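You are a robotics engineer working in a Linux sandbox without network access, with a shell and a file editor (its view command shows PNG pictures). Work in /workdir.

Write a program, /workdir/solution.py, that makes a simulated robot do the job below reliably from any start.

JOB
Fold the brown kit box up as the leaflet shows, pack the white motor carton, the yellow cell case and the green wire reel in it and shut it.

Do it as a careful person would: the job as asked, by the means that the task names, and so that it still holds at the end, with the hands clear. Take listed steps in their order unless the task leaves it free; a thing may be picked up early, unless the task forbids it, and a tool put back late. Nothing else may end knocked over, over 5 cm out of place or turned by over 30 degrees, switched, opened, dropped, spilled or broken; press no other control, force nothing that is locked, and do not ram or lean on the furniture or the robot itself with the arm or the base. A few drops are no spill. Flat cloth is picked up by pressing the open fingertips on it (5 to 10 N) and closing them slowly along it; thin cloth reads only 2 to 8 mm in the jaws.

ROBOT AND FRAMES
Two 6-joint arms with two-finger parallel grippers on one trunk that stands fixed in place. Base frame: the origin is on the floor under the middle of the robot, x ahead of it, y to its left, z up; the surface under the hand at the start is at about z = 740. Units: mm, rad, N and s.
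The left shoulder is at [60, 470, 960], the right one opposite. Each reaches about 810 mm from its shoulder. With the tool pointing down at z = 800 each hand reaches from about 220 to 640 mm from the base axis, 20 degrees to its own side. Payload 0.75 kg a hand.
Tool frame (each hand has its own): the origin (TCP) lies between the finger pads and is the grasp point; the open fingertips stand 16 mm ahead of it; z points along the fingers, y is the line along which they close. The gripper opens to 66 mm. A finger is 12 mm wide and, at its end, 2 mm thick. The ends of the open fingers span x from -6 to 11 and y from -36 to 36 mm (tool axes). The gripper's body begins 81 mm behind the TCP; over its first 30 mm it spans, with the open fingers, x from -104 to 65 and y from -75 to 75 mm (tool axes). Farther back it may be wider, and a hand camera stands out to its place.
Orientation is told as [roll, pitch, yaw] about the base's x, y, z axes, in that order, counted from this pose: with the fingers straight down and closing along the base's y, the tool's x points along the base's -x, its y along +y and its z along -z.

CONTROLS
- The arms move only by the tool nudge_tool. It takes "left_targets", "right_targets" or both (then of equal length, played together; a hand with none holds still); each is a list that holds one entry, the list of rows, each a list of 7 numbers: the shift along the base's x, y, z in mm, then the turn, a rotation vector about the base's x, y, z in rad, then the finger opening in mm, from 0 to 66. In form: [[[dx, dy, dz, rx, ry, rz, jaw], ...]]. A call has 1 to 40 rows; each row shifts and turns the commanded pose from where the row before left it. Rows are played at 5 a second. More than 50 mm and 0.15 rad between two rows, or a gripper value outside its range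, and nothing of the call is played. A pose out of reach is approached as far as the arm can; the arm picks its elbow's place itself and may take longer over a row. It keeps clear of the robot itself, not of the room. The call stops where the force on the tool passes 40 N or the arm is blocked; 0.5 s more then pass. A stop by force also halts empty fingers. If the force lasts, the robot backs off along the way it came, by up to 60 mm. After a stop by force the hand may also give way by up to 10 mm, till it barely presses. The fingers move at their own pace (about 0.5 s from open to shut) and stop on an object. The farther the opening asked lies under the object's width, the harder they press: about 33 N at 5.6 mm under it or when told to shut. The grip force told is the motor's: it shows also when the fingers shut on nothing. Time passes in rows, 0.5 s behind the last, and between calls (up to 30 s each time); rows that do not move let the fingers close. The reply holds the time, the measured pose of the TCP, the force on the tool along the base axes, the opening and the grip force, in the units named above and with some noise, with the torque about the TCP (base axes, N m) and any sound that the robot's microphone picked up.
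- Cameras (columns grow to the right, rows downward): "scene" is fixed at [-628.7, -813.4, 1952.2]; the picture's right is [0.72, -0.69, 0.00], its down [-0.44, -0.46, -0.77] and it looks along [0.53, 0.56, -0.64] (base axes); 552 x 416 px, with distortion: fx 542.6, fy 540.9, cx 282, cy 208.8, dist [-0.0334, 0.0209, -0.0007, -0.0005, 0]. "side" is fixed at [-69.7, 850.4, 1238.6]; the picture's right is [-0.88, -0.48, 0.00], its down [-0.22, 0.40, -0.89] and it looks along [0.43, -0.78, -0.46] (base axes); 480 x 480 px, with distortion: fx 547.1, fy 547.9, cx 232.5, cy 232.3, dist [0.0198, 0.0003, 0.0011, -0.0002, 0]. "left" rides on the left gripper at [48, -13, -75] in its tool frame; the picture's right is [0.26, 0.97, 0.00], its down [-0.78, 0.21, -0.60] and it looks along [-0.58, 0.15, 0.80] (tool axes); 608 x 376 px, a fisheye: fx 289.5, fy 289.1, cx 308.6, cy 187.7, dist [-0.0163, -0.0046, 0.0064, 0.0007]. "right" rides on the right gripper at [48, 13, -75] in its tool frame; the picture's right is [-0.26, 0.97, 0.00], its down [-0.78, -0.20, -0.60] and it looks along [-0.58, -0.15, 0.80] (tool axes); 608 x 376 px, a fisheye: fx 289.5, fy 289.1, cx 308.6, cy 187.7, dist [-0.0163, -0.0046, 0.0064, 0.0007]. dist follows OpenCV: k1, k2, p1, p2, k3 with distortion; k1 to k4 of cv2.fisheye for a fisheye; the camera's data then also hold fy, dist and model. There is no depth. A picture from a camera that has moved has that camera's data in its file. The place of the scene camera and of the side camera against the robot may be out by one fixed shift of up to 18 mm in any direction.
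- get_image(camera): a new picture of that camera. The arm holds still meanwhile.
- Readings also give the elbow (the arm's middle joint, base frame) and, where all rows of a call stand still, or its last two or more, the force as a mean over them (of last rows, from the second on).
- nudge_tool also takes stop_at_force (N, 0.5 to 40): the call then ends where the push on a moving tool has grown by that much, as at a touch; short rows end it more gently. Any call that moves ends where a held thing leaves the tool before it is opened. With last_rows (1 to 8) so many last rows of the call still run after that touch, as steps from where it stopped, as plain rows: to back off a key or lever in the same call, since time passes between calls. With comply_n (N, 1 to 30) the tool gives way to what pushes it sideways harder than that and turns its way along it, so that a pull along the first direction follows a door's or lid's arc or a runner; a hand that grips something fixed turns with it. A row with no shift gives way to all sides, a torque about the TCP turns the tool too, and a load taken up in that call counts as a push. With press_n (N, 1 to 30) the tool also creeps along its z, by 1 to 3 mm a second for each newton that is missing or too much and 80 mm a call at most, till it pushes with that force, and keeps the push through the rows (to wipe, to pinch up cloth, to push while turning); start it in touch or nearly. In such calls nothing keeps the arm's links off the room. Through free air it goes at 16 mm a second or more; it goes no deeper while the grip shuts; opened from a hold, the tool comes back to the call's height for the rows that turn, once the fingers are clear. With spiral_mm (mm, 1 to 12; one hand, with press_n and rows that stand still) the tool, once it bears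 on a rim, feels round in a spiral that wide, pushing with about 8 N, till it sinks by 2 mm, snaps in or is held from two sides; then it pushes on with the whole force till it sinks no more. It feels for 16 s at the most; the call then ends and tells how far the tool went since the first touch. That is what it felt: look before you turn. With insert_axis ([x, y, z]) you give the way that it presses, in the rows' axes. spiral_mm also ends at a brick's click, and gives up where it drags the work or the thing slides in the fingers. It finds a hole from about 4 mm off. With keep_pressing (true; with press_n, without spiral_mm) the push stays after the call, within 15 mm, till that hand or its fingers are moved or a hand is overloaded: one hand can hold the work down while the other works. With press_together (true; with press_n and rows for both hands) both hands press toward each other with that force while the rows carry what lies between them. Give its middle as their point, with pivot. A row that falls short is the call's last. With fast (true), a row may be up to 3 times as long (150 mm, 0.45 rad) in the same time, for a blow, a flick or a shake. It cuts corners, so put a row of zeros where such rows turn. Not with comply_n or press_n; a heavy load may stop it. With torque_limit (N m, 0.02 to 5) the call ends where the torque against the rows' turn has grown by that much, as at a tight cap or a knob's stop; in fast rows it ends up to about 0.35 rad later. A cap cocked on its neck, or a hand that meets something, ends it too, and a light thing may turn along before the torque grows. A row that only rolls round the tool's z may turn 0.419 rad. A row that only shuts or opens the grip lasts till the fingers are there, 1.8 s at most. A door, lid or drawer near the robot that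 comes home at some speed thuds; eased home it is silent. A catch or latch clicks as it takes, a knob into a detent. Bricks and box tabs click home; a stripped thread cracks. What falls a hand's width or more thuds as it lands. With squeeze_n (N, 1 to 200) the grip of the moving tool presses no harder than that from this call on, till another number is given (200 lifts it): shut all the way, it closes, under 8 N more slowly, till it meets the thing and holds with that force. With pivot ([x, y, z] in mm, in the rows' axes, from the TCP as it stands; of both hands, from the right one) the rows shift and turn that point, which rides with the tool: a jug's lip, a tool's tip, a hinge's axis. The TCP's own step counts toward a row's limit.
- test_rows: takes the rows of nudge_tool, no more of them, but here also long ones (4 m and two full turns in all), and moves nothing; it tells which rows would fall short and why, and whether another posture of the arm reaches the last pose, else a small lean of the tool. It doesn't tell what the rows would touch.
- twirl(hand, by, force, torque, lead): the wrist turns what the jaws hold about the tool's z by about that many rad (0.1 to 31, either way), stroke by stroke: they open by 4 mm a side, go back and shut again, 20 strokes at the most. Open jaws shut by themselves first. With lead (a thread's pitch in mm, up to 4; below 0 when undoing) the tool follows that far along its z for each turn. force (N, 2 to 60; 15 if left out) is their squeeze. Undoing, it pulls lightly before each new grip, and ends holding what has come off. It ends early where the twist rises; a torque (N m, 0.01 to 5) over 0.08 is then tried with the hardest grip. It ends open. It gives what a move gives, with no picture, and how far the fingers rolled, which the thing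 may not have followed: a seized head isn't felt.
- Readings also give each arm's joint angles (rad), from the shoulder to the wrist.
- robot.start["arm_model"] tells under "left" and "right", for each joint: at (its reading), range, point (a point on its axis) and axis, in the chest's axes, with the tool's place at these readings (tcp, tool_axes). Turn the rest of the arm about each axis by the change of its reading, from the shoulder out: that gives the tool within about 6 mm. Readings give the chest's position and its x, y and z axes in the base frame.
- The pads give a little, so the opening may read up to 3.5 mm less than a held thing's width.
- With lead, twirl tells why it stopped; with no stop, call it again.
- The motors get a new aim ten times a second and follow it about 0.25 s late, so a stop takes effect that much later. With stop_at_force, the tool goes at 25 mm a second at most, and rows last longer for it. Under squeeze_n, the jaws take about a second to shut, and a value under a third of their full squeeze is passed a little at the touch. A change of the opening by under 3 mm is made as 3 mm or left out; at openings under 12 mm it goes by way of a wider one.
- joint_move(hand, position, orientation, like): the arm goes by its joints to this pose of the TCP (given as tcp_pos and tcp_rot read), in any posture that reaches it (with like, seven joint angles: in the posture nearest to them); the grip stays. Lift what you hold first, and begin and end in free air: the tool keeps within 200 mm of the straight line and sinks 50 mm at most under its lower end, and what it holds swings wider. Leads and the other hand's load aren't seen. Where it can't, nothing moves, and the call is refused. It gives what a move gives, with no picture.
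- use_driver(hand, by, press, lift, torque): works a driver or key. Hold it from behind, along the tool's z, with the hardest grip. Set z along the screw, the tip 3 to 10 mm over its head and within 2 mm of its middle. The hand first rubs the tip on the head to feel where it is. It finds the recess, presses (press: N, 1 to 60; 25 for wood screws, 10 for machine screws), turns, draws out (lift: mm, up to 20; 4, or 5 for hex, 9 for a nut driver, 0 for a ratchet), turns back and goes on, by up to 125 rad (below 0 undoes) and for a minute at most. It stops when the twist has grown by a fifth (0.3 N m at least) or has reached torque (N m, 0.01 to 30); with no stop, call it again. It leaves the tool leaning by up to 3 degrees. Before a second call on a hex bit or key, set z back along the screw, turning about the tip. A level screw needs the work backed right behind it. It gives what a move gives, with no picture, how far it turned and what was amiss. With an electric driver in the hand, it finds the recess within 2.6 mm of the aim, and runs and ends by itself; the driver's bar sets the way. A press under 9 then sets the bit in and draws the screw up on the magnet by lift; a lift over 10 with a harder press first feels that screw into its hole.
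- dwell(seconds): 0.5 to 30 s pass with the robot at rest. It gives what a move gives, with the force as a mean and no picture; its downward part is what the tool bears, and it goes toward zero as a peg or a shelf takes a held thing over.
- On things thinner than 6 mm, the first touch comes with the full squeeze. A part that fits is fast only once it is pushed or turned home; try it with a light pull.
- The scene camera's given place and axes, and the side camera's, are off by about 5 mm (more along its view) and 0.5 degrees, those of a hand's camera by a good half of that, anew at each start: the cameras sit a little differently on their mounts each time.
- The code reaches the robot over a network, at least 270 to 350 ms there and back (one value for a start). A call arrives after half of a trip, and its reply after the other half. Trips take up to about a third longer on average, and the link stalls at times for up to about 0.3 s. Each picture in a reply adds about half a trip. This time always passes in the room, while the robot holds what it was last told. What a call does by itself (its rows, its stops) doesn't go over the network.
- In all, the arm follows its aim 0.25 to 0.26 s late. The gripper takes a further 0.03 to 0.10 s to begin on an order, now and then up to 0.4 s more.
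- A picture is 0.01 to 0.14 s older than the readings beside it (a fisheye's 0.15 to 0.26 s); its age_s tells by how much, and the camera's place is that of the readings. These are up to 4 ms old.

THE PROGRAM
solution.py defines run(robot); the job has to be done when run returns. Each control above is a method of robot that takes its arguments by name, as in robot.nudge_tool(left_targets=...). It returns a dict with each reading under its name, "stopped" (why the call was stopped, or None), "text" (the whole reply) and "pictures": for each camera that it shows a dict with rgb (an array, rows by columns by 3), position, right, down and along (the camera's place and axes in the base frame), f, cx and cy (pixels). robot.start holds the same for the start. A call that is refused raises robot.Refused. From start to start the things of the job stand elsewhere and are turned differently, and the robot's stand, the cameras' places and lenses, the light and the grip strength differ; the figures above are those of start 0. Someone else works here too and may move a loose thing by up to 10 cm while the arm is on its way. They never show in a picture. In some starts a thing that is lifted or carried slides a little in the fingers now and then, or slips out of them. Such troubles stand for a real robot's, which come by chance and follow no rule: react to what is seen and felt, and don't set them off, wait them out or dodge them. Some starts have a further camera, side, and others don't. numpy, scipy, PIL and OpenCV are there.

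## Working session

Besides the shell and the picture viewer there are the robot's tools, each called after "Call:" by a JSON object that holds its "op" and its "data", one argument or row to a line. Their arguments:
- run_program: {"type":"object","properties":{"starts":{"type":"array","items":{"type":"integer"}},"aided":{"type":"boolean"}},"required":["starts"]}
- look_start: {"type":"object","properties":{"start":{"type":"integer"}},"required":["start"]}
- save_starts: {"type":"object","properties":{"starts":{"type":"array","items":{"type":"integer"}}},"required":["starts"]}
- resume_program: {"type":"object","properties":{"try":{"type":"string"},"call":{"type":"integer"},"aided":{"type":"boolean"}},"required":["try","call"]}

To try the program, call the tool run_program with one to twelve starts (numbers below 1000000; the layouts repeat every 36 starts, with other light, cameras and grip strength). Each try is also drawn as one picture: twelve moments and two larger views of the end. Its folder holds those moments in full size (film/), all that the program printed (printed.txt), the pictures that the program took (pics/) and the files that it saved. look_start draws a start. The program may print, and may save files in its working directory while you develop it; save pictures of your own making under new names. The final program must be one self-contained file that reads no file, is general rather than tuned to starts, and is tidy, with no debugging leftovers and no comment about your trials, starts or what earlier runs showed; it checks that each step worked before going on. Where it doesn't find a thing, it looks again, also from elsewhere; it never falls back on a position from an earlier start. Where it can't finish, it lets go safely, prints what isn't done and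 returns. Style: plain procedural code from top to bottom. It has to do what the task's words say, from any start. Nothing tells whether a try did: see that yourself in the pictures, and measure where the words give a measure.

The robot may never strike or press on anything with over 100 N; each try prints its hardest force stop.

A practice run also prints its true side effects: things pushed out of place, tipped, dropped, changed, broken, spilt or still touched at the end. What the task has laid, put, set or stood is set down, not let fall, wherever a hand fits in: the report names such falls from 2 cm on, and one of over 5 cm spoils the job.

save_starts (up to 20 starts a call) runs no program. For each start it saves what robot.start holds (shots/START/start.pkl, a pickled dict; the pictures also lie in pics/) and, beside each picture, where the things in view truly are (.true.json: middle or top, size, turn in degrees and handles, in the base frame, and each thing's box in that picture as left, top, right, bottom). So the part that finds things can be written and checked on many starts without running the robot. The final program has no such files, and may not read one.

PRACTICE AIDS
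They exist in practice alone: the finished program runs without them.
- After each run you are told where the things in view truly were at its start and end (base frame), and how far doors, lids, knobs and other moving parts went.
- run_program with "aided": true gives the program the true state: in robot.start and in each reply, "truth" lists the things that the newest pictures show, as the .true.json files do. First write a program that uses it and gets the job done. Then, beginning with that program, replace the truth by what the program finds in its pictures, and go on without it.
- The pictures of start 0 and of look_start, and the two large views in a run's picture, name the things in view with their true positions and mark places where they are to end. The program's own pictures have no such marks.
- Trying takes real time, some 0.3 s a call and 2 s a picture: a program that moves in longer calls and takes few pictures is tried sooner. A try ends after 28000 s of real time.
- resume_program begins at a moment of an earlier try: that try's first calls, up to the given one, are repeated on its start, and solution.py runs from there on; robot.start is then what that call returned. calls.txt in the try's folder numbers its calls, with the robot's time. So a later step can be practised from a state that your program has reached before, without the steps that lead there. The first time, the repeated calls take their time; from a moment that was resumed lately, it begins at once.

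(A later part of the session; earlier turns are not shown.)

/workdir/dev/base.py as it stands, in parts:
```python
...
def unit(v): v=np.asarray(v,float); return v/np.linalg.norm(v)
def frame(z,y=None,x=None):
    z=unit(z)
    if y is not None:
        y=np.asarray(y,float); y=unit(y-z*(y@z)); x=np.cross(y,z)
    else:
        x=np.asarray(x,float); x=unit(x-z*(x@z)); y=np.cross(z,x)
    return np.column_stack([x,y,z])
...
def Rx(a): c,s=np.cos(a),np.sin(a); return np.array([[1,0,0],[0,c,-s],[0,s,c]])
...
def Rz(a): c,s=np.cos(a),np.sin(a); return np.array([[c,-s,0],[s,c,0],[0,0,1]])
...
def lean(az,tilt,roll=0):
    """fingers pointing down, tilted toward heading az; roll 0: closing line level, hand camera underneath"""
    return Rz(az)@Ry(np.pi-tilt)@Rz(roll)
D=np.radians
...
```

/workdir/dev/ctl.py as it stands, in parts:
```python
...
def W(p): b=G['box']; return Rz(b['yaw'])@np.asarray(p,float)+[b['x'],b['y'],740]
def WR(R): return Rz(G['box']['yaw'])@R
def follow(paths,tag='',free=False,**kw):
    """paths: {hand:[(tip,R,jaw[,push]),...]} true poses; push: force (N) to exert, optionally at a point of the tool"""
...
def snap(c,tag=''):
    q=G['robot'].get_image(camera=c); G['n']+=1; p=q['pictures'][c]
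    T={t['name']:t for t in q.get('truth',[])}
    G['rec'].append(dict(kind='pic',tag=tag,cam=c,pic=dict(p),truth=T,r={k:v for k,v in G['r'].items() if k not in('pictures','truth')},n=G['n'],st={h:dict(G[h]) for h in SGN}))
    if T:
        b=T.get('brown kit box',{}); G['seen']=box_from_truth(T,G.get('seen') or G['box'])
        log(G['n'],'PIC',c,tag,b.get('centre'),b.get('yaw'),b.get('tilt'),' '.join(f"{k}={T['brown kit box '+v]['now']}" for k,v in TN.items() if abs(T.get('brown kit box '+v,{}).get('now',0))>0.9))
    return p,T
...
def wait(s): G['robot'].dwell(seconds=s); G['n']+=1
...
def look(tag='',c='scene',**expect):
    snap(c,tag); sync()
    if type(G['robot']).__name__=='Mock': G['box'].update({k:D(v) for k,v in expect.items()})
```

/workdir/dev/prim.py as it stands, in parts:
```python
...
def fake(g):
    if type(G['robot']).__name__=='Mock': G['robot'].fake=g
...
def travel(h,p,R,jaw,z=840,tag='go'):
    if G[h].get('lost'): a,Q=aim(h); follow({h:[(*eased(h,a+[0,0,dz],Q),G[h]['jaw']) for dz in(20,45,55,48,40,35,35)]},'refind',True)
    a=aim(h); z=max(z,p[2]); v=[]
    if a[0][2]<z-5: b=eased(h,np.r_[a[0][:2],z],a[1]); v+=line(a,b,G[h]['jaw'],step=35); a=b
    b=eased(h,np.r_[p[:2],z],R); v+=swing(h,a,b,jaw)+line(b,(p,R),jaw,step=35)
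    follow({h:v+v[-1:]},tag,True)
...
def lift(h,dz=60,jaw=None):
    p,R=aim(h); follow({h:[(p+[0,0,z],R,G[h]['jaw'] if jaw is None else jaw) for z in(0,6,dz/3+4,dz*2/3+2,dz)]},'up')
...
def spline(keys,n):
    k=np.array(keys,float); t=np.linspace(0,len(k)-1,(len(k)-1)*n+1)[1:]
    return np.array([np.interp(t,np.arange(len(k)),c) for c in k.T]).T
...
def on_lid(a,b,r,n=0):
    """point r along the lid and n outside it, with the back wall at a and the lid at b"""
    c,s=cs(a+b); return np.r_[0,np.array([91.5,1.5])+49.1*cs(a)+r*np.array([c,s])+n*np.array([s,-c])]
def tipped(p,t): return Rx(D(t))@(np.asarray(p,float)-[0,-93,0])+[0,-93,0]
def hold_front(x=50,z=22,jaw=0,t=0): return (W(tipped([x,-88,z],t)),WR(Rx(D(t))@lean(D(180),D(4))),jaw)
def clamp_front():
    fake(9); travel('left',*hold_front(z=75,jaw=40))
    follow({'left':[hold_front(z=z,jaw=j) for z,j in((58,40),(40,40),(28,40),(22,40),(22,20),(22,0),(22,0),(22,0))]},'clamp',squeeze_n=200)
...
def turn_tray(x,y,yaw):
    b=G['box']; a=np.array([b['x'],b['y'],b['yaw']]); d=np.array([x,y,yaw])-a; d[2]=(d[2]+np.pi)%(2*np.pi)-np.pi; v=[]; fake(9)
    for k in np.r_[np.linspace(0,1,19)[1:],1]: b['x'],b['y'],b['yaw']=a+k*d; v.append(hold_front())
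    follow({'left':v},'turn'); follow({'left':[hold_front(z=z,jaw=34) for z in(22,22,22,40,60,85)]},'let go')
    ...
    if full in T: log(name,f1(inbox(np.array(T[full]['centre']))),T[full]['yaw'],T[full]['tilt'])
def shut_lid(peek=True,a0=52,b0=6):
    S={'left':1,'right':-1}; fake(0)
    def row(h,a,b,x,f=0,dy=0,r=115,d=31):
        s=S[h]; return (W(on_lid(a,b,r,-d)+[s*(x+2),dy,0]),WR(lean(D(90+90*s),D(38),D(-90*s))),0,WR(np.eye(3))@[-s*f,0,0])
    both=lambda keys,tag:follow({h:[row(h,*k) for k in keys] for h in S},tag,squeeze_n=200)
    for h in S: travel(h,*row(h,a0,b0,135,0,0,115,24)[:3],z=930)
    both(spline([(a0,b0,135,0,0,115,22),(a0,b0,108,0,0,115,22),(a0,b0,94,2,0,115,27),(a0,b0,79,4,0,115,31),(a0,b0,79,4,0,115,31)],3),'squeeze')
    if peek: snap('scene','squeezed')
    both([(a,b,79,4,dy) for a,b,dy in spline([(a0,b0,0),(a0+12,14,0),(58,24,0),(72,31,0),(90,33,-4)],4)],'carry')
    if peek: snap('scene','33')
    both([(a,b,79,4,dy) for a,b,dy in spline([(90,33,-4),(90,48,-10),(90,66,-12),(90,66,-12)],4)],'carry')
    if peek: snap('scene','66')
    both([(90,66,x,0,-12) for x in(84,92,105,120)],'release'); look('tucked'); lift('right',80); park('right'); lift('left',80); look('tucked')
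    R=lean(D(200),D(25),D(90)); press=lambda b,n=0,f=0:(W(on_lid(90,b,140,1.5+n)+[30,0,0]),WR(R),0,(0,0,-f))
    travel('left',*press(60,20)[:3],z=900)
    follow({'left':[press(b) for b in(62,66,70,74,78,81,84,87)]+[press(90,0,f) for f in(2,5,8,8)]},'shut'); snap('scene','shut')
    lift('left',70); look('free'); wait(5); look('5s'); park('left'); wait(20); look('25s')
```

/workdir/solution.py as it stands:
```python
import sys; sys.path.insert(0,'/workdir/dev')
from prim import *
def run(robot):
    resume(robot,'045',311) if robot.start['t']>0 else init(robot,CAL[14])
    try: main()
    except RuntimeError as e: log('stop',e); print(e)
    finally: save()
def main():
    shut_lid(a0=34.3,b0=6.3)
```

```bash
cd /workdir; cat dev/boxm.py; cat dev/cam.py; cat dev/flatfit.py; cat dev/mock.py; cat dev/coll.py; cat dev/sheet.py; cat dev/l3.sh; cat runs/046_start14/log.txt | cut -c1-330; ls runs | tail -5; ls runs/046_start14
```

```text
from base import *
from cam import proj_c, camRt
from scipy.ndimage import gaussian_filter1d, map_coordinates
# panel: parent, hinge point, hinge axis, outline (anticlockwise), kind of each outline edge (o free edge, h own hinge, - skip)
def _panels():
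    P={'base':(None,None,None,[(86.5,-91.5),(86.5,91.5),(-86.5,91.5),(-86.5,-91.5)],'----'),
     'front':('base',(0,-91.5),(-1,0),[(87.5,-91.5),(-87.5,-91.5),(-87.5,-140.5),(87.5,-140.5)],'hc-c'),
     'top':('front',(0,-140.5),(-1,0),[(83,-140.5),(-83,-140.5),(-83,-147.4),(83,-147.4)],'----'),
     'inner':('top',(0,-147.4),(-1,0),[(83,-147.4),(-83,-147.4),(-83,-192.5),(-64,-192.5),(-61,-196),(-29,-196),(-26,-192.5),(26,-192.5),(29,-196),(61,-196),(64,-192.5),(83,-192.5)],'-oo-o-o-o-oo'),
     'back':('base',(0,91.5),(1,0),[(-87.5,91.5),(87.5,91.5),(87.5,140.6),(-87.5,140.6)],'hc-c'),
     'lid':('back',(0,140.6),(1,0),[(-82,140.6),(82,140.6),(82,313.5),(-82,313.5)],'h---'),
     'flap':('lid',(0,313.5),(1,0),[(-76,313.5),(76,313.5),(66,353.7),(-66,353.7)],'hooo')}
    for s,n in((1,'+'),(-1,'-')):
        for name,par,pt,ax,poly,kind in(
          ('side','base',(86.5,0),(0,-1),[(86.5,88),(86.5,-88),(135.5,-88),(135.5,88)],'h-o-'),
          ('fear','side'+n,(0,-88),(-1,0),[(133.5,-88),(89.5,-88),(89.5,-147),(122,-147),(133.5,-126)],'hcooo'),
          ('bear','side'+n,(0,88),(1,0),[(89.5,88),(134.5,88),(134.5,125),(122,143.5),(89.5,143.5)],'hoooc'),
          ('wing','lid',(82,0),(0,-1),[(82,303),(82,147),(95,151),(110,168),(121,190),(121,292)],'h-oooo')):
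            poly=[(s*x,y) for x,y in poly]
            if s<0: poly=[poly[1],poly[0]]+poly[:1:-1]; kind=kind[0]+kind[:0:-1]
            P[name+n]=(par,(s*pt[0],pt[1]),(ax[0],s*ax[1]),poly,kind)
    return P
PANELS=_panels(); HINGES=[n for n in PANELS if n!='base']
def rod(a,t):
    K=np.array([[0,-a[2],a[1]],[a[2],0,-a[0]],[-a[1],a[0],0]]); return np.eye(3)+np.sin(t)*K+(1-np.cos(t))*K@K
def placed(box):
    """box: dict x,y,yaw + hinge angles (rad). Returns for each panel R,t mapping flat (X,Y,Z above mid plane) to base frame"""
    T={'base':(Rz(box['yaw']),np.array([box['x'],box['y'],741.5]))}
    for n,(par,pt,ax,_,_) in PANELS.items():
        if par:
            R,t=T[par]; H=rod((*ax,0),box.get(n,0.)); o=np.array([*pt,0.]); T[n]=(R@H,t+R@(o-H@o))
    return T
TN={'side+':'right side','side-':'left side','fear+':'right front ear','fear-':'left front ear','bear+':'right back ear','bear-':'left back ear','wing+':'right lid wing','wing-':'left lid wing','front':'front wall','top':'wall top','inner':'inner wall','back':'back wall','lid':'lid','flap':'lid flap'}
def box_from_truth(T,old=None):
    b=dict(old or {}); t=T.get('brown kit box')
    if t is None: return b
    b.update(x=t['centre'][0],y=t['centre'][1],yaw=D(t['yaw'])); A=[(0,0)]; Bp=[t['centre'][:2]]
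    for n,v in TN.items():
        if 'brown kit box '+v in T: b[n]=D(T['brown kit box '+v]['now'])
    PV={'side+':(86.5,0),'side-':(-86.5,0),'front':(0,-91.5),'back':(0,91.5),'lid':(0,140.6),'flap':(0,313.5),'top':(0,-140.5),'inner':(0,-147.4),'fear+':(111.8,-88),'fear-':(-111.8,-88),'bear+':(111.8,88),'bear-':(-111.8,88),'wing+':(82,227.3),'wing-':(-82,227.3)}
    P=placed({**b,'x':0,'y':0,'yaw':0})
    for n,v in PV.items():
        k='brown kit box '+TN[n]
        if k in T and all('brown kit box '+TN[m] in T for m in chain(n)): R,o=P[n]; A.append((R@[*v,0]+o)[:2]); Bp.append(T[k]['pivot'][:2])
    A=np.array(A,float); Bp=np.array(Bp,float)
    if len(A)>3:
        a=A-A.mean(0); c=Bp-Bp.mean(0); y=np.arctan2((a[:,0]*c[:,1]-a[:,1]*c[:,0]).sum(),(a*c).sum()); o=Bp.mean(0)-Rz(y)[:2,:2]@A.mean(0); b.update(x=o[0],y=o[1],yaw=y)
    return b
def chain(n):
    out=[]
    while n!='base': out.append(n); n=PANELS[n][0]
    return out
def draw(p,box,cam=None,k=1,col=(0,255,255)):
    R,t=cam or camRt(p); im=cv2.resize(p['rgb'][:,:,::-1],None,fx=k,fy=k,interpolation=cv2.INTER_CUBIC); T=placed(box)
    for n,(_,_,_,poly,_) in PANELS.items():
        a=np.array(poly+poly[:1],float); Q=np.concatenate([np.linspace(a[i],a[i+1],10) for i in range(len(poly))]); Q=(np.c_[Q,np.full(len(Q),1.5)]@T[n][0].T+T[n][1]-t)@R
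        if (Q[:,2]>-20).all(): cv2.polylines(im,[(((proj_c(p,Q)+.5)*k-.5)*8).astype(np.int32)],False,col,1,cv2.LINE_AA,3)
    return im
import numpy as np, cv2, json, pickle, glob
def loadpic(path):
    p=json.load(open(path.replace('.png','.json'))); p['rgb']=cv2.imread(path)[:,:,::-1].copy(); return p
def camRt(p):
    R=np.array([p['right'],p['down'],p['along']],float).T
    u,_,vt=np.linalg.svd(R); return u@vt,np.array(p['position'],float)
def proj_c(p,Q):
    Q=np.asarray(Q,float); d=p['dist']
    if p['model']=='fisheye':
        r=np.hypot(Q[...,0],Q[...,1])+1e-9; th=np.arctan2(r,Q[...,2]); t2=th*th
        s=th*(1+t2*(d[0]+t2*(d[1]+t2*(d[2]+t2*d[3]))))/r
        x,y=Q[...,0]*s,Q[...,1]*s
    else:
        z=np.maximum(Q[...,2],1e-3); a,b=Q[...,0]/z,Q[...,1]/z; r2=np.minimum(a*a+b*b,2.0)
        k=1+r2*(d[0]+r2*(d[1]+r2*d[4]))
        x=a*k+2*d[2]*a*b+d[3]*(r2+2*a*a); y=b*k+d[2]*(r2+2*b*b)+2*d[3]*a*b
    return np.stack([p['f']*x+p['cx'],p['fy']*y+p['cy']],-1)
def proj(p,P):
    R,t=camRt(p); return proj_c(p,(np.asarray(P,float)-t)@R)
def topdown(p,x0,x1,y0,y1,res=1.0,z=741):
    # picture: up = +x, left = +y
    X,Y=np.meshgrid(np.arange(x1,x0,-res),np.arange(y1,y0,-res),indexing='ij')
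    uv=proj(p,np.stack([X,Y,np.full_like(X,z,dtype=float)],-1)).astype(np.float32)
    return cv2.remap(p['rgb'],uv[...,0],uv[...,1],cv2.INTER_LINEAR)
def truth(s):
    T={}
    for f in glob.glob(f'/workdir/shots/{s}/pics/*.true.json'):
        for t in json.load(open(f))['things']: T[t['name']]=t
    return T
def start(s): return pickle.load(open(f'/workdir/shots/{s}/start.pkl','rb'))
from boxm import *
def flat_marks(ds=9):
    segs=[]
    for n,(_,_,_,poly,kind) in PANELS.items():
        for i,k in enumerate(kind):
            if k in'oh': segs.append((poly[i],poly[(i+1)%len(poly)],k))
    segs+=[((-80,-144),(80,-144),'h')]
    for s in(1,-1): segs+=[((s*88.5,-92),(s*88.5,-140),'c'),((s*88.5,92),(s*88.5,140),'c'),((s*26,-84.6),(s*64,-84.6),'c')]
    P=[];T=[];K=[]
    for a,b,k in segs:
        a=np.array(a,float);b=np.array(b,float);L=np.linalg.norm(b-a);n=max(1,int(L/ds))
        for i in range(n): P.append(a+(b-a)*(i+.5)/n); T.append((b-a)/L); K.append(k)
    return np.array(P),np.array(T),np.array(K)
MP,MT,MK=flat_marks(); MN=MT[:,::-1]*[1,-1]
def channels(p):
    f=np.log(p['rgb'].astype(np.float32)+4); lum=f.mean(2); hue=cv2.GaussianBlur(f[...,0]+f[...,2]-2*f[...,1],(0,0),1.)
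    r=cv2.GaussianBlur(p['rgb'].astype(np.float32),(0,0),1.); warm=((r[...,0]-r[...,2])>0.13*r[...,0]+6)&(r[...,0]>np.percentile(r[...,0],85)*.33)
    ok=cv2.morphologyEx(warm.astype(np.uint8),cv2.MORPH_CLOSE,np.ones((9,9),np.uint8)); ok=cv2.erode(ok,np.ones((5,5),np.uint8))
    return lum,hue,ok
def responses(p,ch,R,t,W,ds=.5):
    """R,t: camera in the blank's frame (z=0 the table)"""
    lum,hue,okm=ch; s=np.arange(-W-10,W+10.1,ds); a=np.linspace(-4.5,4.5,7)
    z=np.where((MK=='o')&(((t[:2]-MP)*MN).sum(1)>0),0.5,3.)
    Q=MP[:,None,None]+s[None,:,None,None]*MN[:,None,None]+a[None,None,:,None]*MT[:,None,None]
    uv=proj_c(p,(np.concatenate([Q,np.broadcast_to(z[:,None,None,None],Q.shape[:-1]+(1,))],-1)-t)@R); co=[uv[...,1],uv[...,0]]
    L=map_coordinates(lum,co,order=1,mode='nearest').mean(2); H=map_coordinates(hue,co,order=1,mode='nearest').mean(2); ok=map_coordinates(okm,co,order=0).min(2)
    m=len(s)//2; px=np.linalg.norm(uv[:,m+2,3]-uv[:,m-2,3],axis=1)/(4*ds)
    g=lambda v,sg,o:gaussian_filter1d(v,sg/ds,axis=1,order=o,mode='nearest')*(sg/ds)**o*2.5
    r=np.where((MK=='o')[:,None],np.minimum(np.abs(g(L,1.2,1)),.2)/.12*.5+np.clip(-g(H,2.,1)/.06,-1,1)*.7+np.clip(g(L,2,1)/.15,-.5,.5)*.4,np.where((MK=='h')[:,None],np.clip(g(L,2.,2)/.06,-1,1.3),np.clip(g(L,1.3,2)/.15,-1,1.5)))
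    ok=cv2.erode(ok,np.ones((1,int(8/ds)+1),np.uint8))>0
    keep=np.abs(s)<=W
    return s[keep],np.where(ok,r,0)[:,keep],ok[:,keep],px,z
def fit_flat(p,R,t,prior=(.05,10.),sched=((26,(14,10,7,5)),(12,(5,3.5,2.5)),(6,(2.5,2,1.5))),show=False):
    ch=channels(p); R0_,t0=R,t
    for W,sigs in sched:
        s,r,ok,px,z=responses(p,ch,R,t,W); use=(ok.mean(1)>.5)&(px>.25); P=np.c_[MP,z][use]; N=np.c_[MN,0*z][use]; r=r[use]; px=px[use]; Ra,ta=R,t
        if use.sum()<10: return None
        rays=(P[:,None]+s[None,:,None]*N[:,None]-ta)@Ra
        for sg in sigs:
            for it in range(3):
                d=rays@R.T; H=t+d*((P[:,2:3]-t[2])/d[...,2])[...,None]; e=((H-P[:,None])*N[:,None]).sum(2)
                sd=np.maximum(sg,.8/px)[:,None]; w=np.exp(4*np.minimum(r,1.1)+1.5*r-.5*(e/sd)**2)*(r>.15); tot=w.sum(1); conf=tot/(tot+6*sd[:,0]/.5)
                w=w/(tot[:,None]+1e-9); em=(w*e).sum(1); var=(w*e*e).sum(1)-em**2; dm=(w[...,None]*d).sum(1)+1e-9; v=dm*((P[:,2]-t[2])/dm[:,2])[:,None]
                n2=N-np.outer((N*dm).sum(1)/dm[:,2],[0,0,1]); J=np.c_[np.cross(v,n2),n2]
                wt=conf/(.15*var+.3**2+(.4/px)**2+(.25*sg)**2)
                Pi=np.diag([prior[0]**-2]*3+[prior[1]**-2]*3); x0=np.r_[Rot.from_matrix(R@R0_.T).as_rotvec(),t-t0]
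                A=J.T@(wt[:,None]*J)+Pi; x=-np.linalg.solve(A,J.T@(wt*em)+Pi@x0)
                R=Rot.from_rotvec(x[:3]).as_matrix()@R; t=t+x[3:]
    return dict(R=R,t=t,A=A-Pi,n=int(use.sum()),good=float(conf.sum()),em=em,use=use,conf=conf,px=px)
def cam_in_box(p,box):
    R,t=camRt(p); B=Rz(box['yaw']); return B.T@R,B.T@(t-[box['x'],box['y'],740])
def fit_multi(p,box):
    R,t=cam_in_box(p,box); best=None
    for d in([0,0,0],[9,0,0],[-9,0,0],[0,9,0],[0,-9,0]):
        f=fit_flat(p,R,t+d)
        if f and(best is None or f['good']>best['good']): best=f
    return best
import sys,runpy,os,json,glob,copy
sys.path.insert(0,'/workdir/dev')
from base import *
import cam,coll
class Mock:
    class Refused(Exception): pass
    def __init__(s,st,T):
        s.start=dict(st); s.start['truth']=s.T=T; s.P={h:pose(st,h) for h in SGN}; s.q={h:qof(st,h) for h in SGN}; s.n=0; s.t=0; s.j={h:66 for h in SGN}
    def rep(s):
        r={k:v for k,v in s.start.items() if k!='pictures'}; r['text']=''; r['t']=round(s.t,1); r['pictures']={}
        for h in SGN: r[h+'_tcp_pos']=list(s.P[h][0]); r[h+'_tcp_rot']=list(R2rpy(s.P[h][1])); r[h+'_joint angles']=list(np.insert(s.q[h],2,0)); r[h+'_finger_gap']=s.j[h]
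        return r
    def nudge_tool(s,**kw):
        s.n+=1; H=[h for h in SGN if kw.get(h+'_targets')]; n=len(kw[H[0]+'_targets'][0]); assert 1<=n<=40; s.t+=n*.2; bad=set(); worst=(99,)
        for i in range(n):
            for h in H:
                r=kw[h+'_targets'][0][i]
                assert np.linalg.norm(r[:3])<=50 and np.linalg.norm(r[3:6])<=.15 and 0<=r[6]<=66,(s.n,r)
                p,R=s.P[h]; s.P[h]=(p+r[:3],Rot.from_rotvec(r[3:6]).as_matrix()@R); q=ik(h,*s.P[h],like=s.q[h]); s.j[h]=max(r[6],getattr(s,'fake',0))
                if q is None: bad.add(h+' reach'); continue
                if (q<QLO+.02).any() or (q>QHI-.02).any(): bad.add(h+' limit%s'%np.where((q<QLO+.02)|(q>QHI-.02))[0])
                if np.abs(q-s.q[h]).max()>.4: bad.add(h+' fast')
                if abs(q[4])<.2: bad.add(h+' singular')
                s.q[h]=q
            C={h:coll.parts(h,*s.P[h],s.j[h]) for h in SGN}; g=coll.handgap(C['left'],C['right']); worst=min(worst,g)
            for h in H:
                for k,v in C[h].items():
                    if k[0]!='f' and v[:,2].min()<748: bad.add(f'{h} {k} low')
        if worst[0]<20: bad.add('hands %.0f %s %s'%worst)
        if bad: print('call',s.n,bad,*[s.q[h].round(1) for h in H])
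        return s.rep()
    def dwell(s,seconds): s.n+=1; return s.rep()
    def get_image(s,camera): s.n+=1; return dict(pictures={camera:s.start['pictures'][camera]},truth=s.T,text='')
if __name__=='__main__':
    n=int(sys.argv[1]); os.makedirs('/tmp/mock',exist_ok=True); os.chdir('/tmp/mock'); open('log.txt','w')
    st=cam.start(n); T=list(cam.truth(n).values())
    if len(sys.argv)>2:
        rec=pickle.load(open(glob.glob(f'/workdir/runs/{sys.argv[2]}*/rec.pkl')[0],'rb')); x=[x for x in rec if x['n']==int(sys.argv[3])][-1]; st={**st,**x['r']}
        for h in SGN: st[h+'_tcp_pos']=x['st'][h]['cmd'][0]; st[h+'_tcp_rot']=R2rpy(x['st'][h]['cmd'][1])
    m=Mock(st,T); runpy.run_path('/workdir/solution.py')['run'](m); print('ok',m.n,'calls',m.t)
from boxm import *
def _box(lo,hi,ds=12):
    g=[np.linspace(a,b,max(2,int((b-a)/ds)+2)) for a,b in zip(lo,hi)]; P=np.stack(np.meshgrid(*g,indexing='ij'),-1).reshape(-1,3)
    return P[((P==lo)|(P==hi)).any(1)]
def _finger():
    out=[]
    for z in list(np.arange(16,-20,-3.))+list(np.arange(-20,-80,-6.)):
        x0=np.interp(-z,[-16,55,62,80],[-2,-31,-24,-24]); x1=np.interp(-z,[-16,25,45,58,64,80],[8,19,26,26,18,18]); y0=np.interp(-z,[-16,5,70],[0,0,6]); y1=np.interp(-z,[-16,30,45,80],[2,23,27,28])
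        for x in np.linspace(x0,x1,4): out+=[(x,y0,z),(x,y1,z)]
        out+=[(x0,(y0+y1)/2,z),(x1,(y0+y1)/2,z)]
    return np.array(out)
FING=_finger()
BODY={'rail':_box([-42,-77,-108],[-5,77,-74]),'body':_box([-42,-22,-140],[26,22,-81]),'d405':np.r_[_box([-106,-24,-140],[-62,24,-88]),_box([-120,-24,-140],[-100,24,-110])],'wrist':_box([-35,-35,-225],[35,35,-140],20)}
def parts(h,p,R,jaw):
    """p: TCP"""
    d=dict(BODY); d['eye']=_box([24,13*SGN[h]-12,-97],[64,13*SGN[h]+12,-73]); d['f+']=FING+[0,jaw/2,0]; d['f-']=FING*[1,-1,1]-[0,jaw/2,0]
    return {k:v@R.T+p for k,v in d.items()}
from scipy.spatial import cKDTree
def handgap(a,b):
    A=np.concatenate(list(a.values())); na=np.concatenate([[k]*len(v) for k,v in a.items()]); B=np.concatenate(list(b.values())); nb=np.concatenate([[k]*len(v) for k,v in b.items()])
    d,j=cKDTree(B).query(A); i=d.argmin(); return d[i],na[i],nb[j[i]]
import sys,pickle,glob,cv2,numpy as np
d=sorted(glob.glob('/workdir/runs/*'))[-1] if sys.argv[1]=='-' else glob.glob(f'/workdir/runs/{sys.argv[1]}*')[0]
R=[x for x in pickle.load(open(d+'/rec.pkl','rb')) if x['kind']=='pic']
sel=[int(a) for a in sys.argv[2:]]; R=[x for x in R if not sel or x['n'] in sel]; ims=[]
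sys.path.insert(0,'/workdir/dev'); import cam
for x in R:
    im=x['pic']['rgb'][:,:,::-1]
    if x['cam'] in SGN if False else x['cam'] in('left','right'): im=cv2.resize(im[::-1,::-1][76:,64:544],(480,300))
    else:
        b=x['truth'].get('brown kit box',{}).get('centre',[400,0,740]); p=x['pic']; u,v=cam.proj(p,np.array(b)+[0,0,25]); w=p['f']/np.linalg.norm(np.array(b)-p['position'])*270
        k=240/w; im=cv2.warpAffine(im,np.array([[k,0,240-k*u],[0,k,150-k*v]]),(480,300),flags=cv2.INTER_CUBIC)
    im=im.copy(); cv2.putText(im,f"{x['n']} {x['tag']}",(4,14),0,.5,(0,255,255),1); ims.append(im)
c=3 if len(ims)>4 else 2
ims+=[0*ims[0]]*(-len(ims)%c); cv2.imwrite('/workdir/m.png',np.vstack([np.hstack(ims[i:i+c]) for i in range(0,len(ims),c)]))
# moves + pictures with only the named hinges
python - "$@" <<'P'
import sys,glob,re
d=sorted(glob.glob('/workdir/runs/*'))[-1]; keep=sys.argv[1].split(',') if len(sys.argv)>1 else []; lo=int(sys.argv[2]) if len(sys.argv)>2 else 0; hi=int(sys.argv[3]) if len(sys.argv)>3 else 9999
for l in open(d+'/log.txt'):
    w=l.split()
    if not w or (w[0].isdigit() and (not lo<=int(w[0])<=hi or (w[1] in('go','up','refind') and 'stopped' not in l))): continue
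    l=re.sub(r' ([a-z]+[+-]?)=\S+',lambda m:m[0] if m[1].rstrip('+-') in keep else '',l.rstrip())
    print(re.sub(r'\.0\b','',l).replace(' scene','')[:200])
P
312 go l [135.8 202.6 117.8] d[-1.2 -1.2 -4.4] r[-0.5 -1.3 -0.3] F[-1 -2 4] g0.0  
313 go r [-138.1 203.8 117.4] d[-1.1 0.0 -4.8] r[0.2 0.6 -0.1] F[-1 -1 4] g0.0  
314 squeeze l [79.2 197.8 126.4] d[-1.8 -1.4 -1.2] r[-0.0 -0.6 -0.4] F[9 1 1] g0.0 | r [-79.0 197.6 126.6] d[2.0 -1.6 -0.9] r[0.4 -0.3 -0.8] F[-5 4 2] g0.0  
315 PIC scene squeezed [433.0, 8.0, 741.0] 108.0 0 side+=91.1 side-=90.7 bear+=87.6 bear-=89.1 wing+=96.7 wing-=96.4 top=87.1 inner=92.1 back=34.1 lid=6.3 flap=98.9
316 carry l [77.4 1.5 131.5] d[-3.6 2.6 1.3] r[0.1 0.3 -0.7] F[5 5 2] g0.0 | r [-72.9 0.3 134.1] d[8.1 1.4 3.9] r[0.1 -1.1 0.1] F[-3 12 0] g0.0  
317 PIC scene 33 [433.0, 8.0, 741.0] 107.0 0 side+=91.1 side-=90.7 bear+=87.7 bear-=89.1 wing+=71.4 wing-=67.7 front=89.4 top=87.0 inner=92.1 back=32.8 lid=6.3
318 carry l [77.8 -36.9 72.4] d[-3.2 1.3 3.3] r[0.1 0.7 -0.7] F[5 5 3] g0.0 | r [-73.0 -36.7 74.0] d[8.0 1.5 5.0] r[-0.4 -1.3 0.2] F[-3 11 4] g0.0  
319 PIC scene 66 [433.0, 8.0, 741.0] 107.0 0 side+=91.1 side-=90.7 bear+=87.7 bear-=89.1 wing+=71.4 wing-=67.7 front=89.4 top=87.0 inner=92.1 back=32.8
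320 release l [119.9 -39.4 71.6] d[-2.1 -1.2 2.5] r[-0.2 0.3 -0.8] F[-6 -5 -5] g0.0 | r [-124.1 -40.1 69.4] d[-2.1 -1.9 0.3] r[-0.1 -0.0 -0.4] F[3 -14 -3] g0.0  
321 PIC scene tucked [433.0, 8.0, 741.0] 107.0 0 side+=91.1 side-=90.7 bear+=87.7 bear-=89.1 wing+=71.4 wing-=67.7 front=89.4 top=87.0 inner=92.1 back=32.8
322 up r [-125.9 -42.6 149.7] d[-3.4 -2.9 0.6] r[-0.1 -0.3 -0.5] F[0 1 -4] g0.0  
323 go r [-340.4 212.1 163.8] d[-0.3 -1.0 3.8] r[-0.2 -0.2 -0.1] F[1 -8 -0] g66.1  
324 up l [121.0 -39.9 151.9] d[-0.4 -2.5 2.8] r[-0.1 -0.1 -0.0] F[0 -1 -4] g0.0  
325 PIC scene tucked [433.0, 8.0, 741.0] 107.0 0 side+=91.1 side-=90.7 bear+=87.7 bear-=89.1 wing+=71.4 wing-=67.7 front=89.4 top=87.0 inner=92.1 back=32.8 lid=6.3
326 go l [31.3 -19.2 139.4] d[1.3 -0.2 0.2] r[-0.2 0.4 -0.0] F[-1 -1 3] g0.0  
327 shut l [38.5 -47.2 33.9] d[8.5 1.3 -18.2] r[0.8 -2.0 -0.3] F[1 -0 1] g0.0  
328 PIC scene shut [433.0, 8.0, 741.0] 107.0 0 side+=91.1 side-=90.7 bear+=87.7 bear-=89.1 wing+=71.4 wing-=67.7 front=89.4 top=87.0 inner=92.1 back=32.8 lid=6.3
329 up l [31.5 -50.8 121.1] d[1.5 -2.3 -1.0] r[-0.2 -0.2 0.2] F[-0 1 -5] g0.0  
330 PIC scene free [433.0, 8.0, 741.0] 107.0 0 side+=91.1 side-=90.7 bear+=87.7 bear-=89.1 wing+=71.4 wing-=67.7 front=89.4 top=87.0 inner=92.1 back=32.8 lid=6.3
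332 PIC scene 5s [433.0, 8.0, 741.0] 107.0 0 side+=91.1 side-=90.7 bear+=87.7 bear-=89.1 wing+=71.4 wing-=67.7 front=89.4 top=87.0 inner=92.1 back=32.8 lid=6.3
333 go l [385.7 -11.9 160.6] d[-0.2 -0.0 0.6] r[-0.1 -0.5 -0.0] F[-5 -5 -2] g66.1  
335 PIC scene 25s [433.0, 8.0, 741.0] 107.0 0 side+=91.1 side-=90.7 bear+=87.7 bear-=89.1 wing+=71.4 wing-=67.7 top=87.0 inner=92.1 back=32.8 lid=6.3 flap=98.9
wall 69
042_start14
043_start14
044_start14
045_start14
046_start14
calls.txt
film
film.png
log.txt
pics
printed.txt
rec.pkl
solution.py
```

View /workdir/start0/pics/000_scene.png

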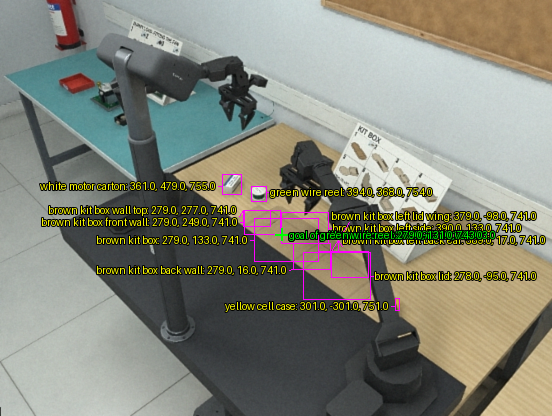

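```bash
cd /workdir; cat runs/043_start14/log.txt | cut -c1-260 | tail -32; cat runs/043_start14/solution.py; python - <<'P'
import json,glob
for f in sorted(glob.glob('shots/14/pics/*scene*.true.json')):
    for t in json.load(open(f))['things']: print({k:v for k,v in t.items() if k!='box'})
P
```

```text
267 go l [-0.3 -84.6 71.5] d[-0.3 1.9 -3.5] r[0.2 -0.0 -0.2] F[-1 -1 3] g0.0  
268 pin l [1.0 -85.8 51.3] d[1.0 0.7 -1.7] r[-0.2 -0.1 -0.6] F[-0 0 14] g0.0  
269 go r [43.5 307.0 63.0] d[3.5 3.6 -2.7] r[0.6 -0.7 0.1] F[-2 -1 4] g33.8  
270 take r [42.6 312.6 18.0] d[2.6 2.1 -3.3] r[0.4 -0.3 -0.1] F[0 -1 2] g2.3  
271 lift r [40.3 236.3 166.4] d[0.3 0.3 1.5] r[0.4 0.1 -0.2] F[9 16 -1] g2.3  
272 PIC scene lifted [416.0, 76.0, 742.0] -179.0 0 side+=91.1 side-=90.7 bear+=87.1 bear-=88.5 wing+=95.8 wing-=96.1 front=90.2 top=91.6 inner=87.6 lid=17.6 flap=97.2
273 lower r [39.3 276.4 124.8] d[-0.7 -1.3 0.5] r[0.4 -0.0 -0.2] F[-0 1 -5] g30.0  
274 PIC scene lid rest [416.0, 76.0, 741.0] -180.0 0 side+=91.1 side-=90.7 bear+=87.1 bear-=88.5 wing+=95.8 wing-=96.1 front=89.7 top=91.6 inner=87.6 lid=3.9 flap=97.8
275 go r [28.6 329.2 26.6] d[3.6 -2.5 -2.6] r[-0.1 -0.6 0.2] F[-1 -1 3] g0.0  
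276 raise r [19.0 57.5 206.3] d[-6.0 0.6 2.5] r[-0.0 0.6 -0.8] F[5 8 -2] g0.0  
277 PIC scene up [418.0, 78.0, 741.0] -179.0 0 side+=91.1 side-=90.7 bear+=88.6 bear-=88.4 wing+=95.8 wing-=96.1 front=90.5 top=91.5 inner=87.6 lid=46.1 flap=97.8
278 over r [19.0 -35.4 150.2] d[-6.0 -0.3 6.7] r[-0.2 0.7 -0.7] F[7 11 2] g0.0  
279 PIC scene over [418.0, 78.0, 741.0] -179.0 0 side+=91.1 side-=90.7 bear+=90.0 wing+=95.8 wing-=96.1 front=90.5 top=91.5 inner=87.6 back=90.5 lid=52.4 flap=97.8
280 up l [0.3 -85.3 80.9] d[-0.6 1.6 2.9] r[0.1 0.2 -0.3] F[1 -0 -5] g0.0  
281 up l [-0.3 -165.8 105.5] d[-0.7 1.0 2.5] r[-0.0 0.2 -0.3] F[-7 3 -3] g0.0  
282 down r [19.4 -55.3 114.5] d[-5.6 -0.4 6.9] r[-0.2 0.9 -0.6] F[7 13 1] g0.0  
283 PIC scene 70 [418.0, 79.0, 741.0] -179.0 0 side+=91.1 side-=90.7 bear+=90.0 wing+=95.8 wing-=96.1 front=89.4 top=91.5 inner=87.7 back=90.5 lid=66.7 flap=97.8
284 down r [19.6 -61.5 93.8] d[-5.4 -0.1 7.1] r[-0.2 0.9 -0.6] F[7 12 2] g0.0  
285 PIC scene 78 [418.0, 79.0, 741.0] -179.0 0 side+=91.1 side-=90.7 bear+=90.0 wing+=95.8 wing-=96.1 front=89.4 top=91.5 inner=87.7 back=90.5 lid=74.3 flap=97.8
286 down r [20.1 -64.7 75.1] d[-4.9 -0.1 7.3] r[-0.1 0.9 -0.6] F[7 13 3] g0.0  
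287 PIC scene 85 [418.0, 79.0, 741.0] -180.0 0 side+=91.1 side-=90.7 bear+=90.0 wing+=95.8 wing-=96.1 front=89.4 top=91.4 inner=87.7 back=90.5 lid=81.2 flap=97.8
288 shut r [23.3 -62.6 45.3] d[-1.7 2.9 -8.8] r[1.1 0.2 -0.0] F[-1 -2 8] g0.0  
289 PIC scene shut [417.0, 78.0, 741.0] -179.0 0 side+=91.1 side-=90.7 bear+=90.0 wing+=95.8 wing-=96.1 front=89.4 top=91.4 inner=87.7 back=90.5 lid=91.9 flap=97.9
291 up r [20.6 -65.7 117.0] d[-4.4 -0.2 2.9] r[-0.1 0.4 -0.8] F[0 2 -5] g0.0  
292 PIC scene free [418.0, 81.0, 741.0] -180.0 0 side+=91.1 side-=90.7 bear+=89.4 wing+=95.8 wing-=96.1 front=89.4 top=91.4 inner=87.7 back=85.0 lid=72.8 flap=99.1
293 go l [89.6 -298.8 162.2] d[1.8 -0.1 2.2] r[-0.2 0.7 0.0] F[-7 2 -1] g66.1  
294 go r [85.5 463.1 163.0] d[-2.6 1.8 3.0] r[-0.0 0.3 -0.5] F[-7 -3 -2] g66.1  
295 PIC scene end [398.0, -305.0, 741.0] -133.0 0 side+=91.1 bear+=88.0 bear-=88.5 wing+=95.7 wing-=96.1 front=89.4 top=91.4 inner=87.8 back=52.3 lid=55.4 flap=99.9
wall 28
import sys; sys.path.insert(0,'/workdir/dev')
from prim import *
def run(robot):
    resume(robot,'041',266) if robot.start['t']>0 else init(robot,CAL[14])
    try: main()
    except RuntimeError as e: log('stop',e); print(e)
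    finally: save()
def main():
    raise_lid(); shut_lid(); park('left'); park('right'); look('end')
{'name': 'brown kit box', 'centre': [398.0, -18.0, 741.0], 'size': [173.0, 183.0, 3.0], 'yaw': 173.0, 'tilt': 0, 'foot_top_z': [740.0, 743.0]}
{'name': 'white motor carton', 'centre': [512.0, 276.0, 755.0], 'size': [78.0, 36.0, 30.0], 'yaw': -154.0, 'tilt': 0, 'foot_top_z': [740.0, 770.0]}
{'name': 'brown kit box inside', 'top': [398.0, -20.0, 743.0], 'size': [146.0, 146.0], 'yaw': 173.0}
{'name': 'yellow cell case', 'centre': [334.0, -409.0, 751.0], 'size': [74.0, 42.0, 22.0], 'yaw': -22.0, 'tilt': 0, 'foot_top_z': [740.0, 762.0]}
{'name': 'green wire reel', 'centre': [361.0, 366.0, 754.0], 'size': [54.0, 54.0, 28.0], 'yaw': 20.0, 'tilt': 0, 'foot_top_z': [740.0, 768.0]}
{'name': 'brown kit box back wall', 'centre': [385.0, -133.0, 741.0], 'moves': 'turns', 'axis': [-0.99, 0.11, 0.0], 'pivot': [387.0, -109.0, 741.0], 'now': -0.0, 'shut_open': [90.0, 0.0]}
{'name': 'brown kit box right back ear', 'centre': [274.0, -120.0, 741.0], 'handles': [[276.0, -142.0, 741.0]], 'moves': 'turns', 'axis': [-0.99, 0.11, 0.0], 'pivot': [277.0, -93.0, 741.0], 'now': 0.0, 'shut_open': [90.0, 0.0]}
{'name': 'brown kit box right front ear', 'centre': [301.0, 111.0, 741.0], 'handles': [[308.0, 134.0, 741.0]], 'moves': 'turns', 'axis': [0.99, -0.11, 0.0], 'pivot': [297.0, 82.0, 741.0], 'now': -0.0, 'shut_open': [90.0, 0.0]}
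{'name': 'brown kit box inner wall', 'centre': [418.0, 153.0, 741.0], 'handles': [[420.0, 168.0, 741.0]], 'moves': 'turns', 'axis': [0.99, -0.11, 0.0], 'pivot': [415.0, 128.0, 741.0], 'now': 0.0, 'shut_open': [90.0, 0.0]}
{'name': 'brown kit box wall top', 'centre': [415.0, 125.0, 741.0], 'moves': 'turns', 'axis': [0.99, -0.11, 0.0], 'pivot': [414.0, 122.0, 741.0], 'now': -0.0, 'shut_open': [90.0, 0.0]}
{'name': 'brown kit box front wall', 'centre': [411.0, 98.0, 741.0], 'moves': 'turns', 'axis': [0.99, -0.11, 0.0], 'pivot': [408.0, 73.0, 741.0], 'now': -0.0, 'shut_open': [90.0, 0.0]}
{'name': 'brown kit box lid', 'centre': [372.0, -244.0, 741.0], 'moves': 'turns', 'axis': [-0.99, 0.11, 0.0], 'pivot': [382.0, -158.0, 741.0], 'now': 0.0, 'shut_open': [90.0, 0.0]}
{'name': 'brown kit box right lid wing', 'centre': [271.0, -235.0, 741.0], 'handles': [[256.0, -245.0, 741.0]], 'moves': 'turns', 'axis': [0.11, 0.99, 0.0], 'pivot': [290.0, -234.0, 741.0], 'now': 0.0, 'shut_open': [90.0, 0.0]}
{'name': 'brown kit box right side', 'centre': [288.0, -5.0, 741.0], 'moves': 'turns', 'axis': [0.11, 0.99, 0.0], 'pivot': [312.0, -8.0, 741.0], 'now': 0.0, 'shut_open': [90.0, 0.0]}
{'name': 'brown kit box left back ear', 'centre': [495.0, -146.0, 741.0], 'handles': [[483.0, -165.0, 741.0]], 'moves': 'turns', 'axis': [-0.99, 0.11, 0.0], 'pivot': [499.0, -118.0, 741.0], 'now': 0.0, 'shut_open': [90.0, 0.0]}
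{'name': 'brown kit box left lid wing', 'centre': [472.0, -259.0, 741.0], 'handles': [[485.0, -271.0, 741.0]], 'moves': 'turns', 'axis': [-0.11, -0.99, 0.0], 'pivot': [453.0, -253.0, 741.0], 'now': 0.0, 'shut_open': [90.0, 0.0]}
```

```bash
cd /workdir; python - <<'P'
import re
s=open('dev/prim.py').read()
s=s[:s.index('def shut_lid')]+'''def shut_lid(peek=True,a0=52,b0=6):
    S={'left':1,'right':-1}; fake(0); g=32
    def row(h,a,b,r,x,f=0,n=0):
        """rear fingertip behind the lid at r; front fingertip on the wing at x"""
        s=S[h]; v=unit([-s*10,28,10]); z=np.array([-s*.74,0,-.67]); R=frame(z-v*(v@z),y=v); R=R if R[2,0]>0 else R@Rz(np.pi)
        rear=on_lid(a,b,r,4.5+n)+[s*(x+3)+g*v[0],0,0]
        return (W(rear-v*g/2),WR(R),g,WR(np.eye(3))@[-s*f,0,0])
    both=lambda keys,tag:follow({h:[row(h,*k) for k in keys] for h in S},tag,squeeze_n=200)
    pk=lambda t:peek and snap('scene',t)
    for h in S: travel(h,*row(h,a0,b0,70,135,0,2)[:3],z=900)
    both(spline([(a0,b0,70,135,0,2),(a0,b0,70,105,0,2),(a0,b0,70,90,2,2),(a0+6,b0+2,68,84,3,0),(a0+14,b0+4,66,80,4,0)],3),'squeeze'); pk('squeezed')
    both(spline([(a0+14,b0+4,66,80,4),(66,18,60,80,4),(80,27,55,80,4)],4),'carry'); pk('27')
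    both(spline([(80,27,55,80,4),(90,36,55,80,4)],4),'carry'); pk('36')
    both(spline([(90,36,55,80,4),(90,48,55,80,4)],4),'carry'); pk('48')
    both(spline([(90,48,55,80,4),(90,63,58,80,4)],4),'carry'); pk('63')
    follow({'right':[row('right',90,63,58,x,0,n) for x,n in((84,2),(92,4),(105,8),(125,20))]},'release'); pk('one')
    R=lean(D(0),D(30),D(180)); press=lambda b,n=0,f=0:(W(on_lid(90,b,135,4+n)+[-45,0,0]),WR(R),0,(0,0,-f))
    travel('right',*press(58,15)[:3],z=880)
    follow({'right':[press(b) for b in(60,63,65,66)]},'hold'); pk('held')
    follow({'left':[row('left',90,63,58,x,0,n) for x,n in((84,2),(92,4),(105,8),(125,20),(150,40))]},'release')
    follow({'right':[press(b) for b in(68,71,74,77,80,83,86,88)]+[press(90,0,f) for f in(2,4,6,6)]},'shut'); snap('scene','shut')
    lift('right',70); look('free'); wait(5); look('5s'); lift('left',100); wait(25); look('30s')
'''
open('dev/prim.py','w').write(s)
P
python dev/mock.py 14 045 311
```

```text
call 1 {'left fast', 'left singular'} [1.1 0.3 2.4 3.  0.4 0.6]
ok 27 calls 27.800000000000004
```

Call:
{"op": "resume_program", "data": {
  "try": "045_start14",
  "call": 311,
  "aided": true
}}

```text
start 14: the program ran to its end; ended at 859 s after 1 calls; force stops 0; side effects: none; picture: runs/047_start14/film.png
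truly, at the start (base frame, mm): brown kit box middle [398.0, -18.0, 741.0], turned 173.0 degrees; white motor carton middle [512.0, 276.0, 755.0], turned -154.0 degrees; brown kit box inside top [398.0, -20.0, 743.0], turned 173.0 degrees; yellow cell case middle [334.0, -409.0, 751.0], turned -22.0 degrees; green wire reel middle [361.0, 366.0, 754.0], turned 20.0 degrees; brown kit box back wall middle [385.0, -133.0, 741.0], turned to -0.0 degrees (shut 90.0, open 0.0); brown kit box right back ear middle [274.0, -120.0, 741.0], turned to 0.0 degrees (shut 90.0, open 0.0); brown kit box right front ear middle [301.0, 111.0, 741.0], turned to -0.0 degrees (shut 90.0, open 0.0); brown kit box inner wall middle [418.0, 153.0, 741.0], turned to 0.0 degrees (shut 90.0, open 0.0); brown kit box wall top middle [415.0, 125.0, 741.0], turned to -0.0 degrees (shut 90.0, open 0.0); brown kit box front wall middle [411.0, 98.0, 741.0], turned to -0.0 degrees (shut 90.0, open 0.0); brown kit box lid middle [372.0, -244.0, 741.0], turned to 0.0 degrees (shut 90.0, open 0.0); brown kit box right lid wing middle [271.0, -235.0, 741.0], turned to 0.0 degrees (shut 90.0, open 0.0); brown kit box right side middle [288.0, -5.0, 741.0], turned to 0.0 degrees (shut 90.0, open 0.0); brown kit box left back ear middle [495.0, -146.0, 741.0], turned to 0.0 degrees (shut 90.0, open 0.0); brown kit box left lid wing middle [472.0, -259.0, 741.0], turned to 0.0 degrees (shut 90.0, open 0.0)
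truly, at the end (base frame, mm): brown kit box middle [434.0, 7.0, 741.0], turned 108.0 degrees; white motor carton middle [448.0, 45.0, 758.0], turned -162.0 degrees; brown kit box inside top [432.0, 7.0, 743.0], turned 108.0 degrees; yellow cell case middle [468.0, -12.0, 754.0], turned 18.0 degrees; green wire reel middle [394.0, -2.0, 757.0], turned -22.0 degrees; brown kit box right lid wing middle [223.0, 39.0, 839.0], turned to 52.2 degrees (shut 90.0, open 0.0); brown kit box lid middle [245.0, -53.0, 825.0], turned to 6.3 degrees (shut 90.0, open 0.0); brown kit box right back ear middle [331.0, 36.0, 765.0], turned to 87.6 degrees (shut 90.0, open 0.0); brown kit box lid flap middle [197.0, -68.0, 895.0], turned to 98.9 degrees (shut 90.0, open 0.0); brown kit box back wall middle [327.0, -27.0, 755.0], turned to 34.3 degrees (shut 90.0, open 0.0); brown kit box right side middle [407.0, 89.0, 766.0], turned to 91.1 degrees (shut 90.0, open 0.0); brown kit box left back ear middle [367.0, -76.0, 766.0], turned to 89.1 degrees (shut 90.0, open 0.0); brown kit box left lid wing middle [280.0, -141.0, 838.0], turned to 48.4 degrees (shut 90.0, open 0.0); brown kit box left side middle [460.0, -75.0, 766.0], turned to 90.7 degrees (shut 90.0, open 0.0); brown kit box wall top middle [518.0, 34.0, 791.0], turned to 87.1 degrees (shut 90.0, open 0.0); brown kit box inner wall middle [514.0, 33.0, 767.0], turned to 92.1 degrees (shut 90.0, open 0.0)
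truly, parts that move: brown kit box back wall turns from 90 (shut) to 0 (open) degrees: -0 at the start, -0 to 34.3 on the way, 34.3 at the end; brown kit box right back ear turns from 90 (shut) to 0 (open) degrees: 0 at the start, 0 to 87.6 on the way, 87.6 at the end; brown kit box right front ear turns from 90 (shut) to 0 (open) degrees: -0 at the start, -0 to -0 on the way, -0 at the end; brown kit box inner wall turns from 90 (shut) to 0 (open) degrees: 0 at the start, 0 to 92.1 on the way, 92.1 at the end; brown kit box wall top turns from 90 (shut) to 0 (open) degrees: -0 at the start, -0 to 87.1 on the way, 87.1 at the end; brown kit box front wall turns from 90 (shut) to 0 (open) degrees: -0 at the start, -0 to -0 on the way, -0 at the end; brown kit box lid turns from 90 (shut) to 0 (open) degrees: 0 at the start, 0 to 6.3 on the way, 6.3 at the end; brown kit box right lid wing turns from 90 (shut) to 0 (open) degrees: 0 at the start, 0 to 52.2 on the way, 52.2 at the end
short
```

```bash
cd /workdir; cat runs/047_start14/log.txt | cut -c1-400; python - <<'P'
import pickle
rec=pickle.load(open('/workdir/runs/047_start14/rec.pkl','rb'))
print(rec[-1]['r']['text'])
P
```

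```text
312 go l [124.2 175.7 103.1] d[-8.7 0.6 38.4] r[-0.1 1.7 -0.7] F[-1 -1 4] g31.9 short ["left hand out of reach, approached as far as the arm can: row 32 (row 32: the arm would meet the robot's body; short by 5.0 mm and 0.0 rad)"]
stop short
wall 3
t: 858.5
left_tcp_pos: [215.9, 95.3, 844.2]
left_tcp_rot: [0.447, 0.695, 2.539]
left_force: [1.5, -0.8, 3.5]
left_torque: [0.2, -0.05, 0.01]
left_finger_gap: 31.9
left_gripper_force: 0.1
left_joint angles: [1.138, 0.188, 0.0, 2.438, 2.88, 0.298, 0.656]
left_elbow: [108.0, 365.9, 1244.0]
left hand out of reach, approached as far as the arm can: row 32 (row 32: the arm would meet the robot's body; short by 5.0 mm and 0.0 rad)
right_tcp_pos: [330.5, -371.2, 916.7]
right_tcp_rot: [0.0, -0.042, 0.843]
right_force: [4.7, 1.9, -3.8]
right_torque: [-0.01, -0.2, 0.05]
right_finger_gap: 65.7
right_gripper_force: 0.0
right_joint angles: [0.337, -0.129, 0.0, 2.22, 0.024, 1.016, -0.52]
right_elbow: [79.0, -462.8, 1265.0]
left joints allow a turn about the tool's z of: [0.0, -2.443]
chest position: [0.2, 0.1, 960.1]
chest axes: [[1.0, 0.0, 0.0], [0.0, 1.0, 0.0], [0.0, 0.0, 1.0]]
```

```bash
cd /workdir; python - <<'P'
s=open('dev/prim.py').read()
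s=s.replace("WR(Rx(D(t))@lean(D(180),D(4))),jaw)","WR(Rx(D(t))@lean(D(180),D(22))),jaw)")
open('dev/prim.py','w').write(s)
s=open('solution.py').read()
s=s.replace("    shut_lid(a0","    clamp_front(); turn_tray(450,15,D(90)); look('turned',yaw=90)\n    shut_lid(a0")
open('solution.py','w').write(s)
P
python dev/mock.py 14 045 311
```

```text
ok 32 calls 38.6
```

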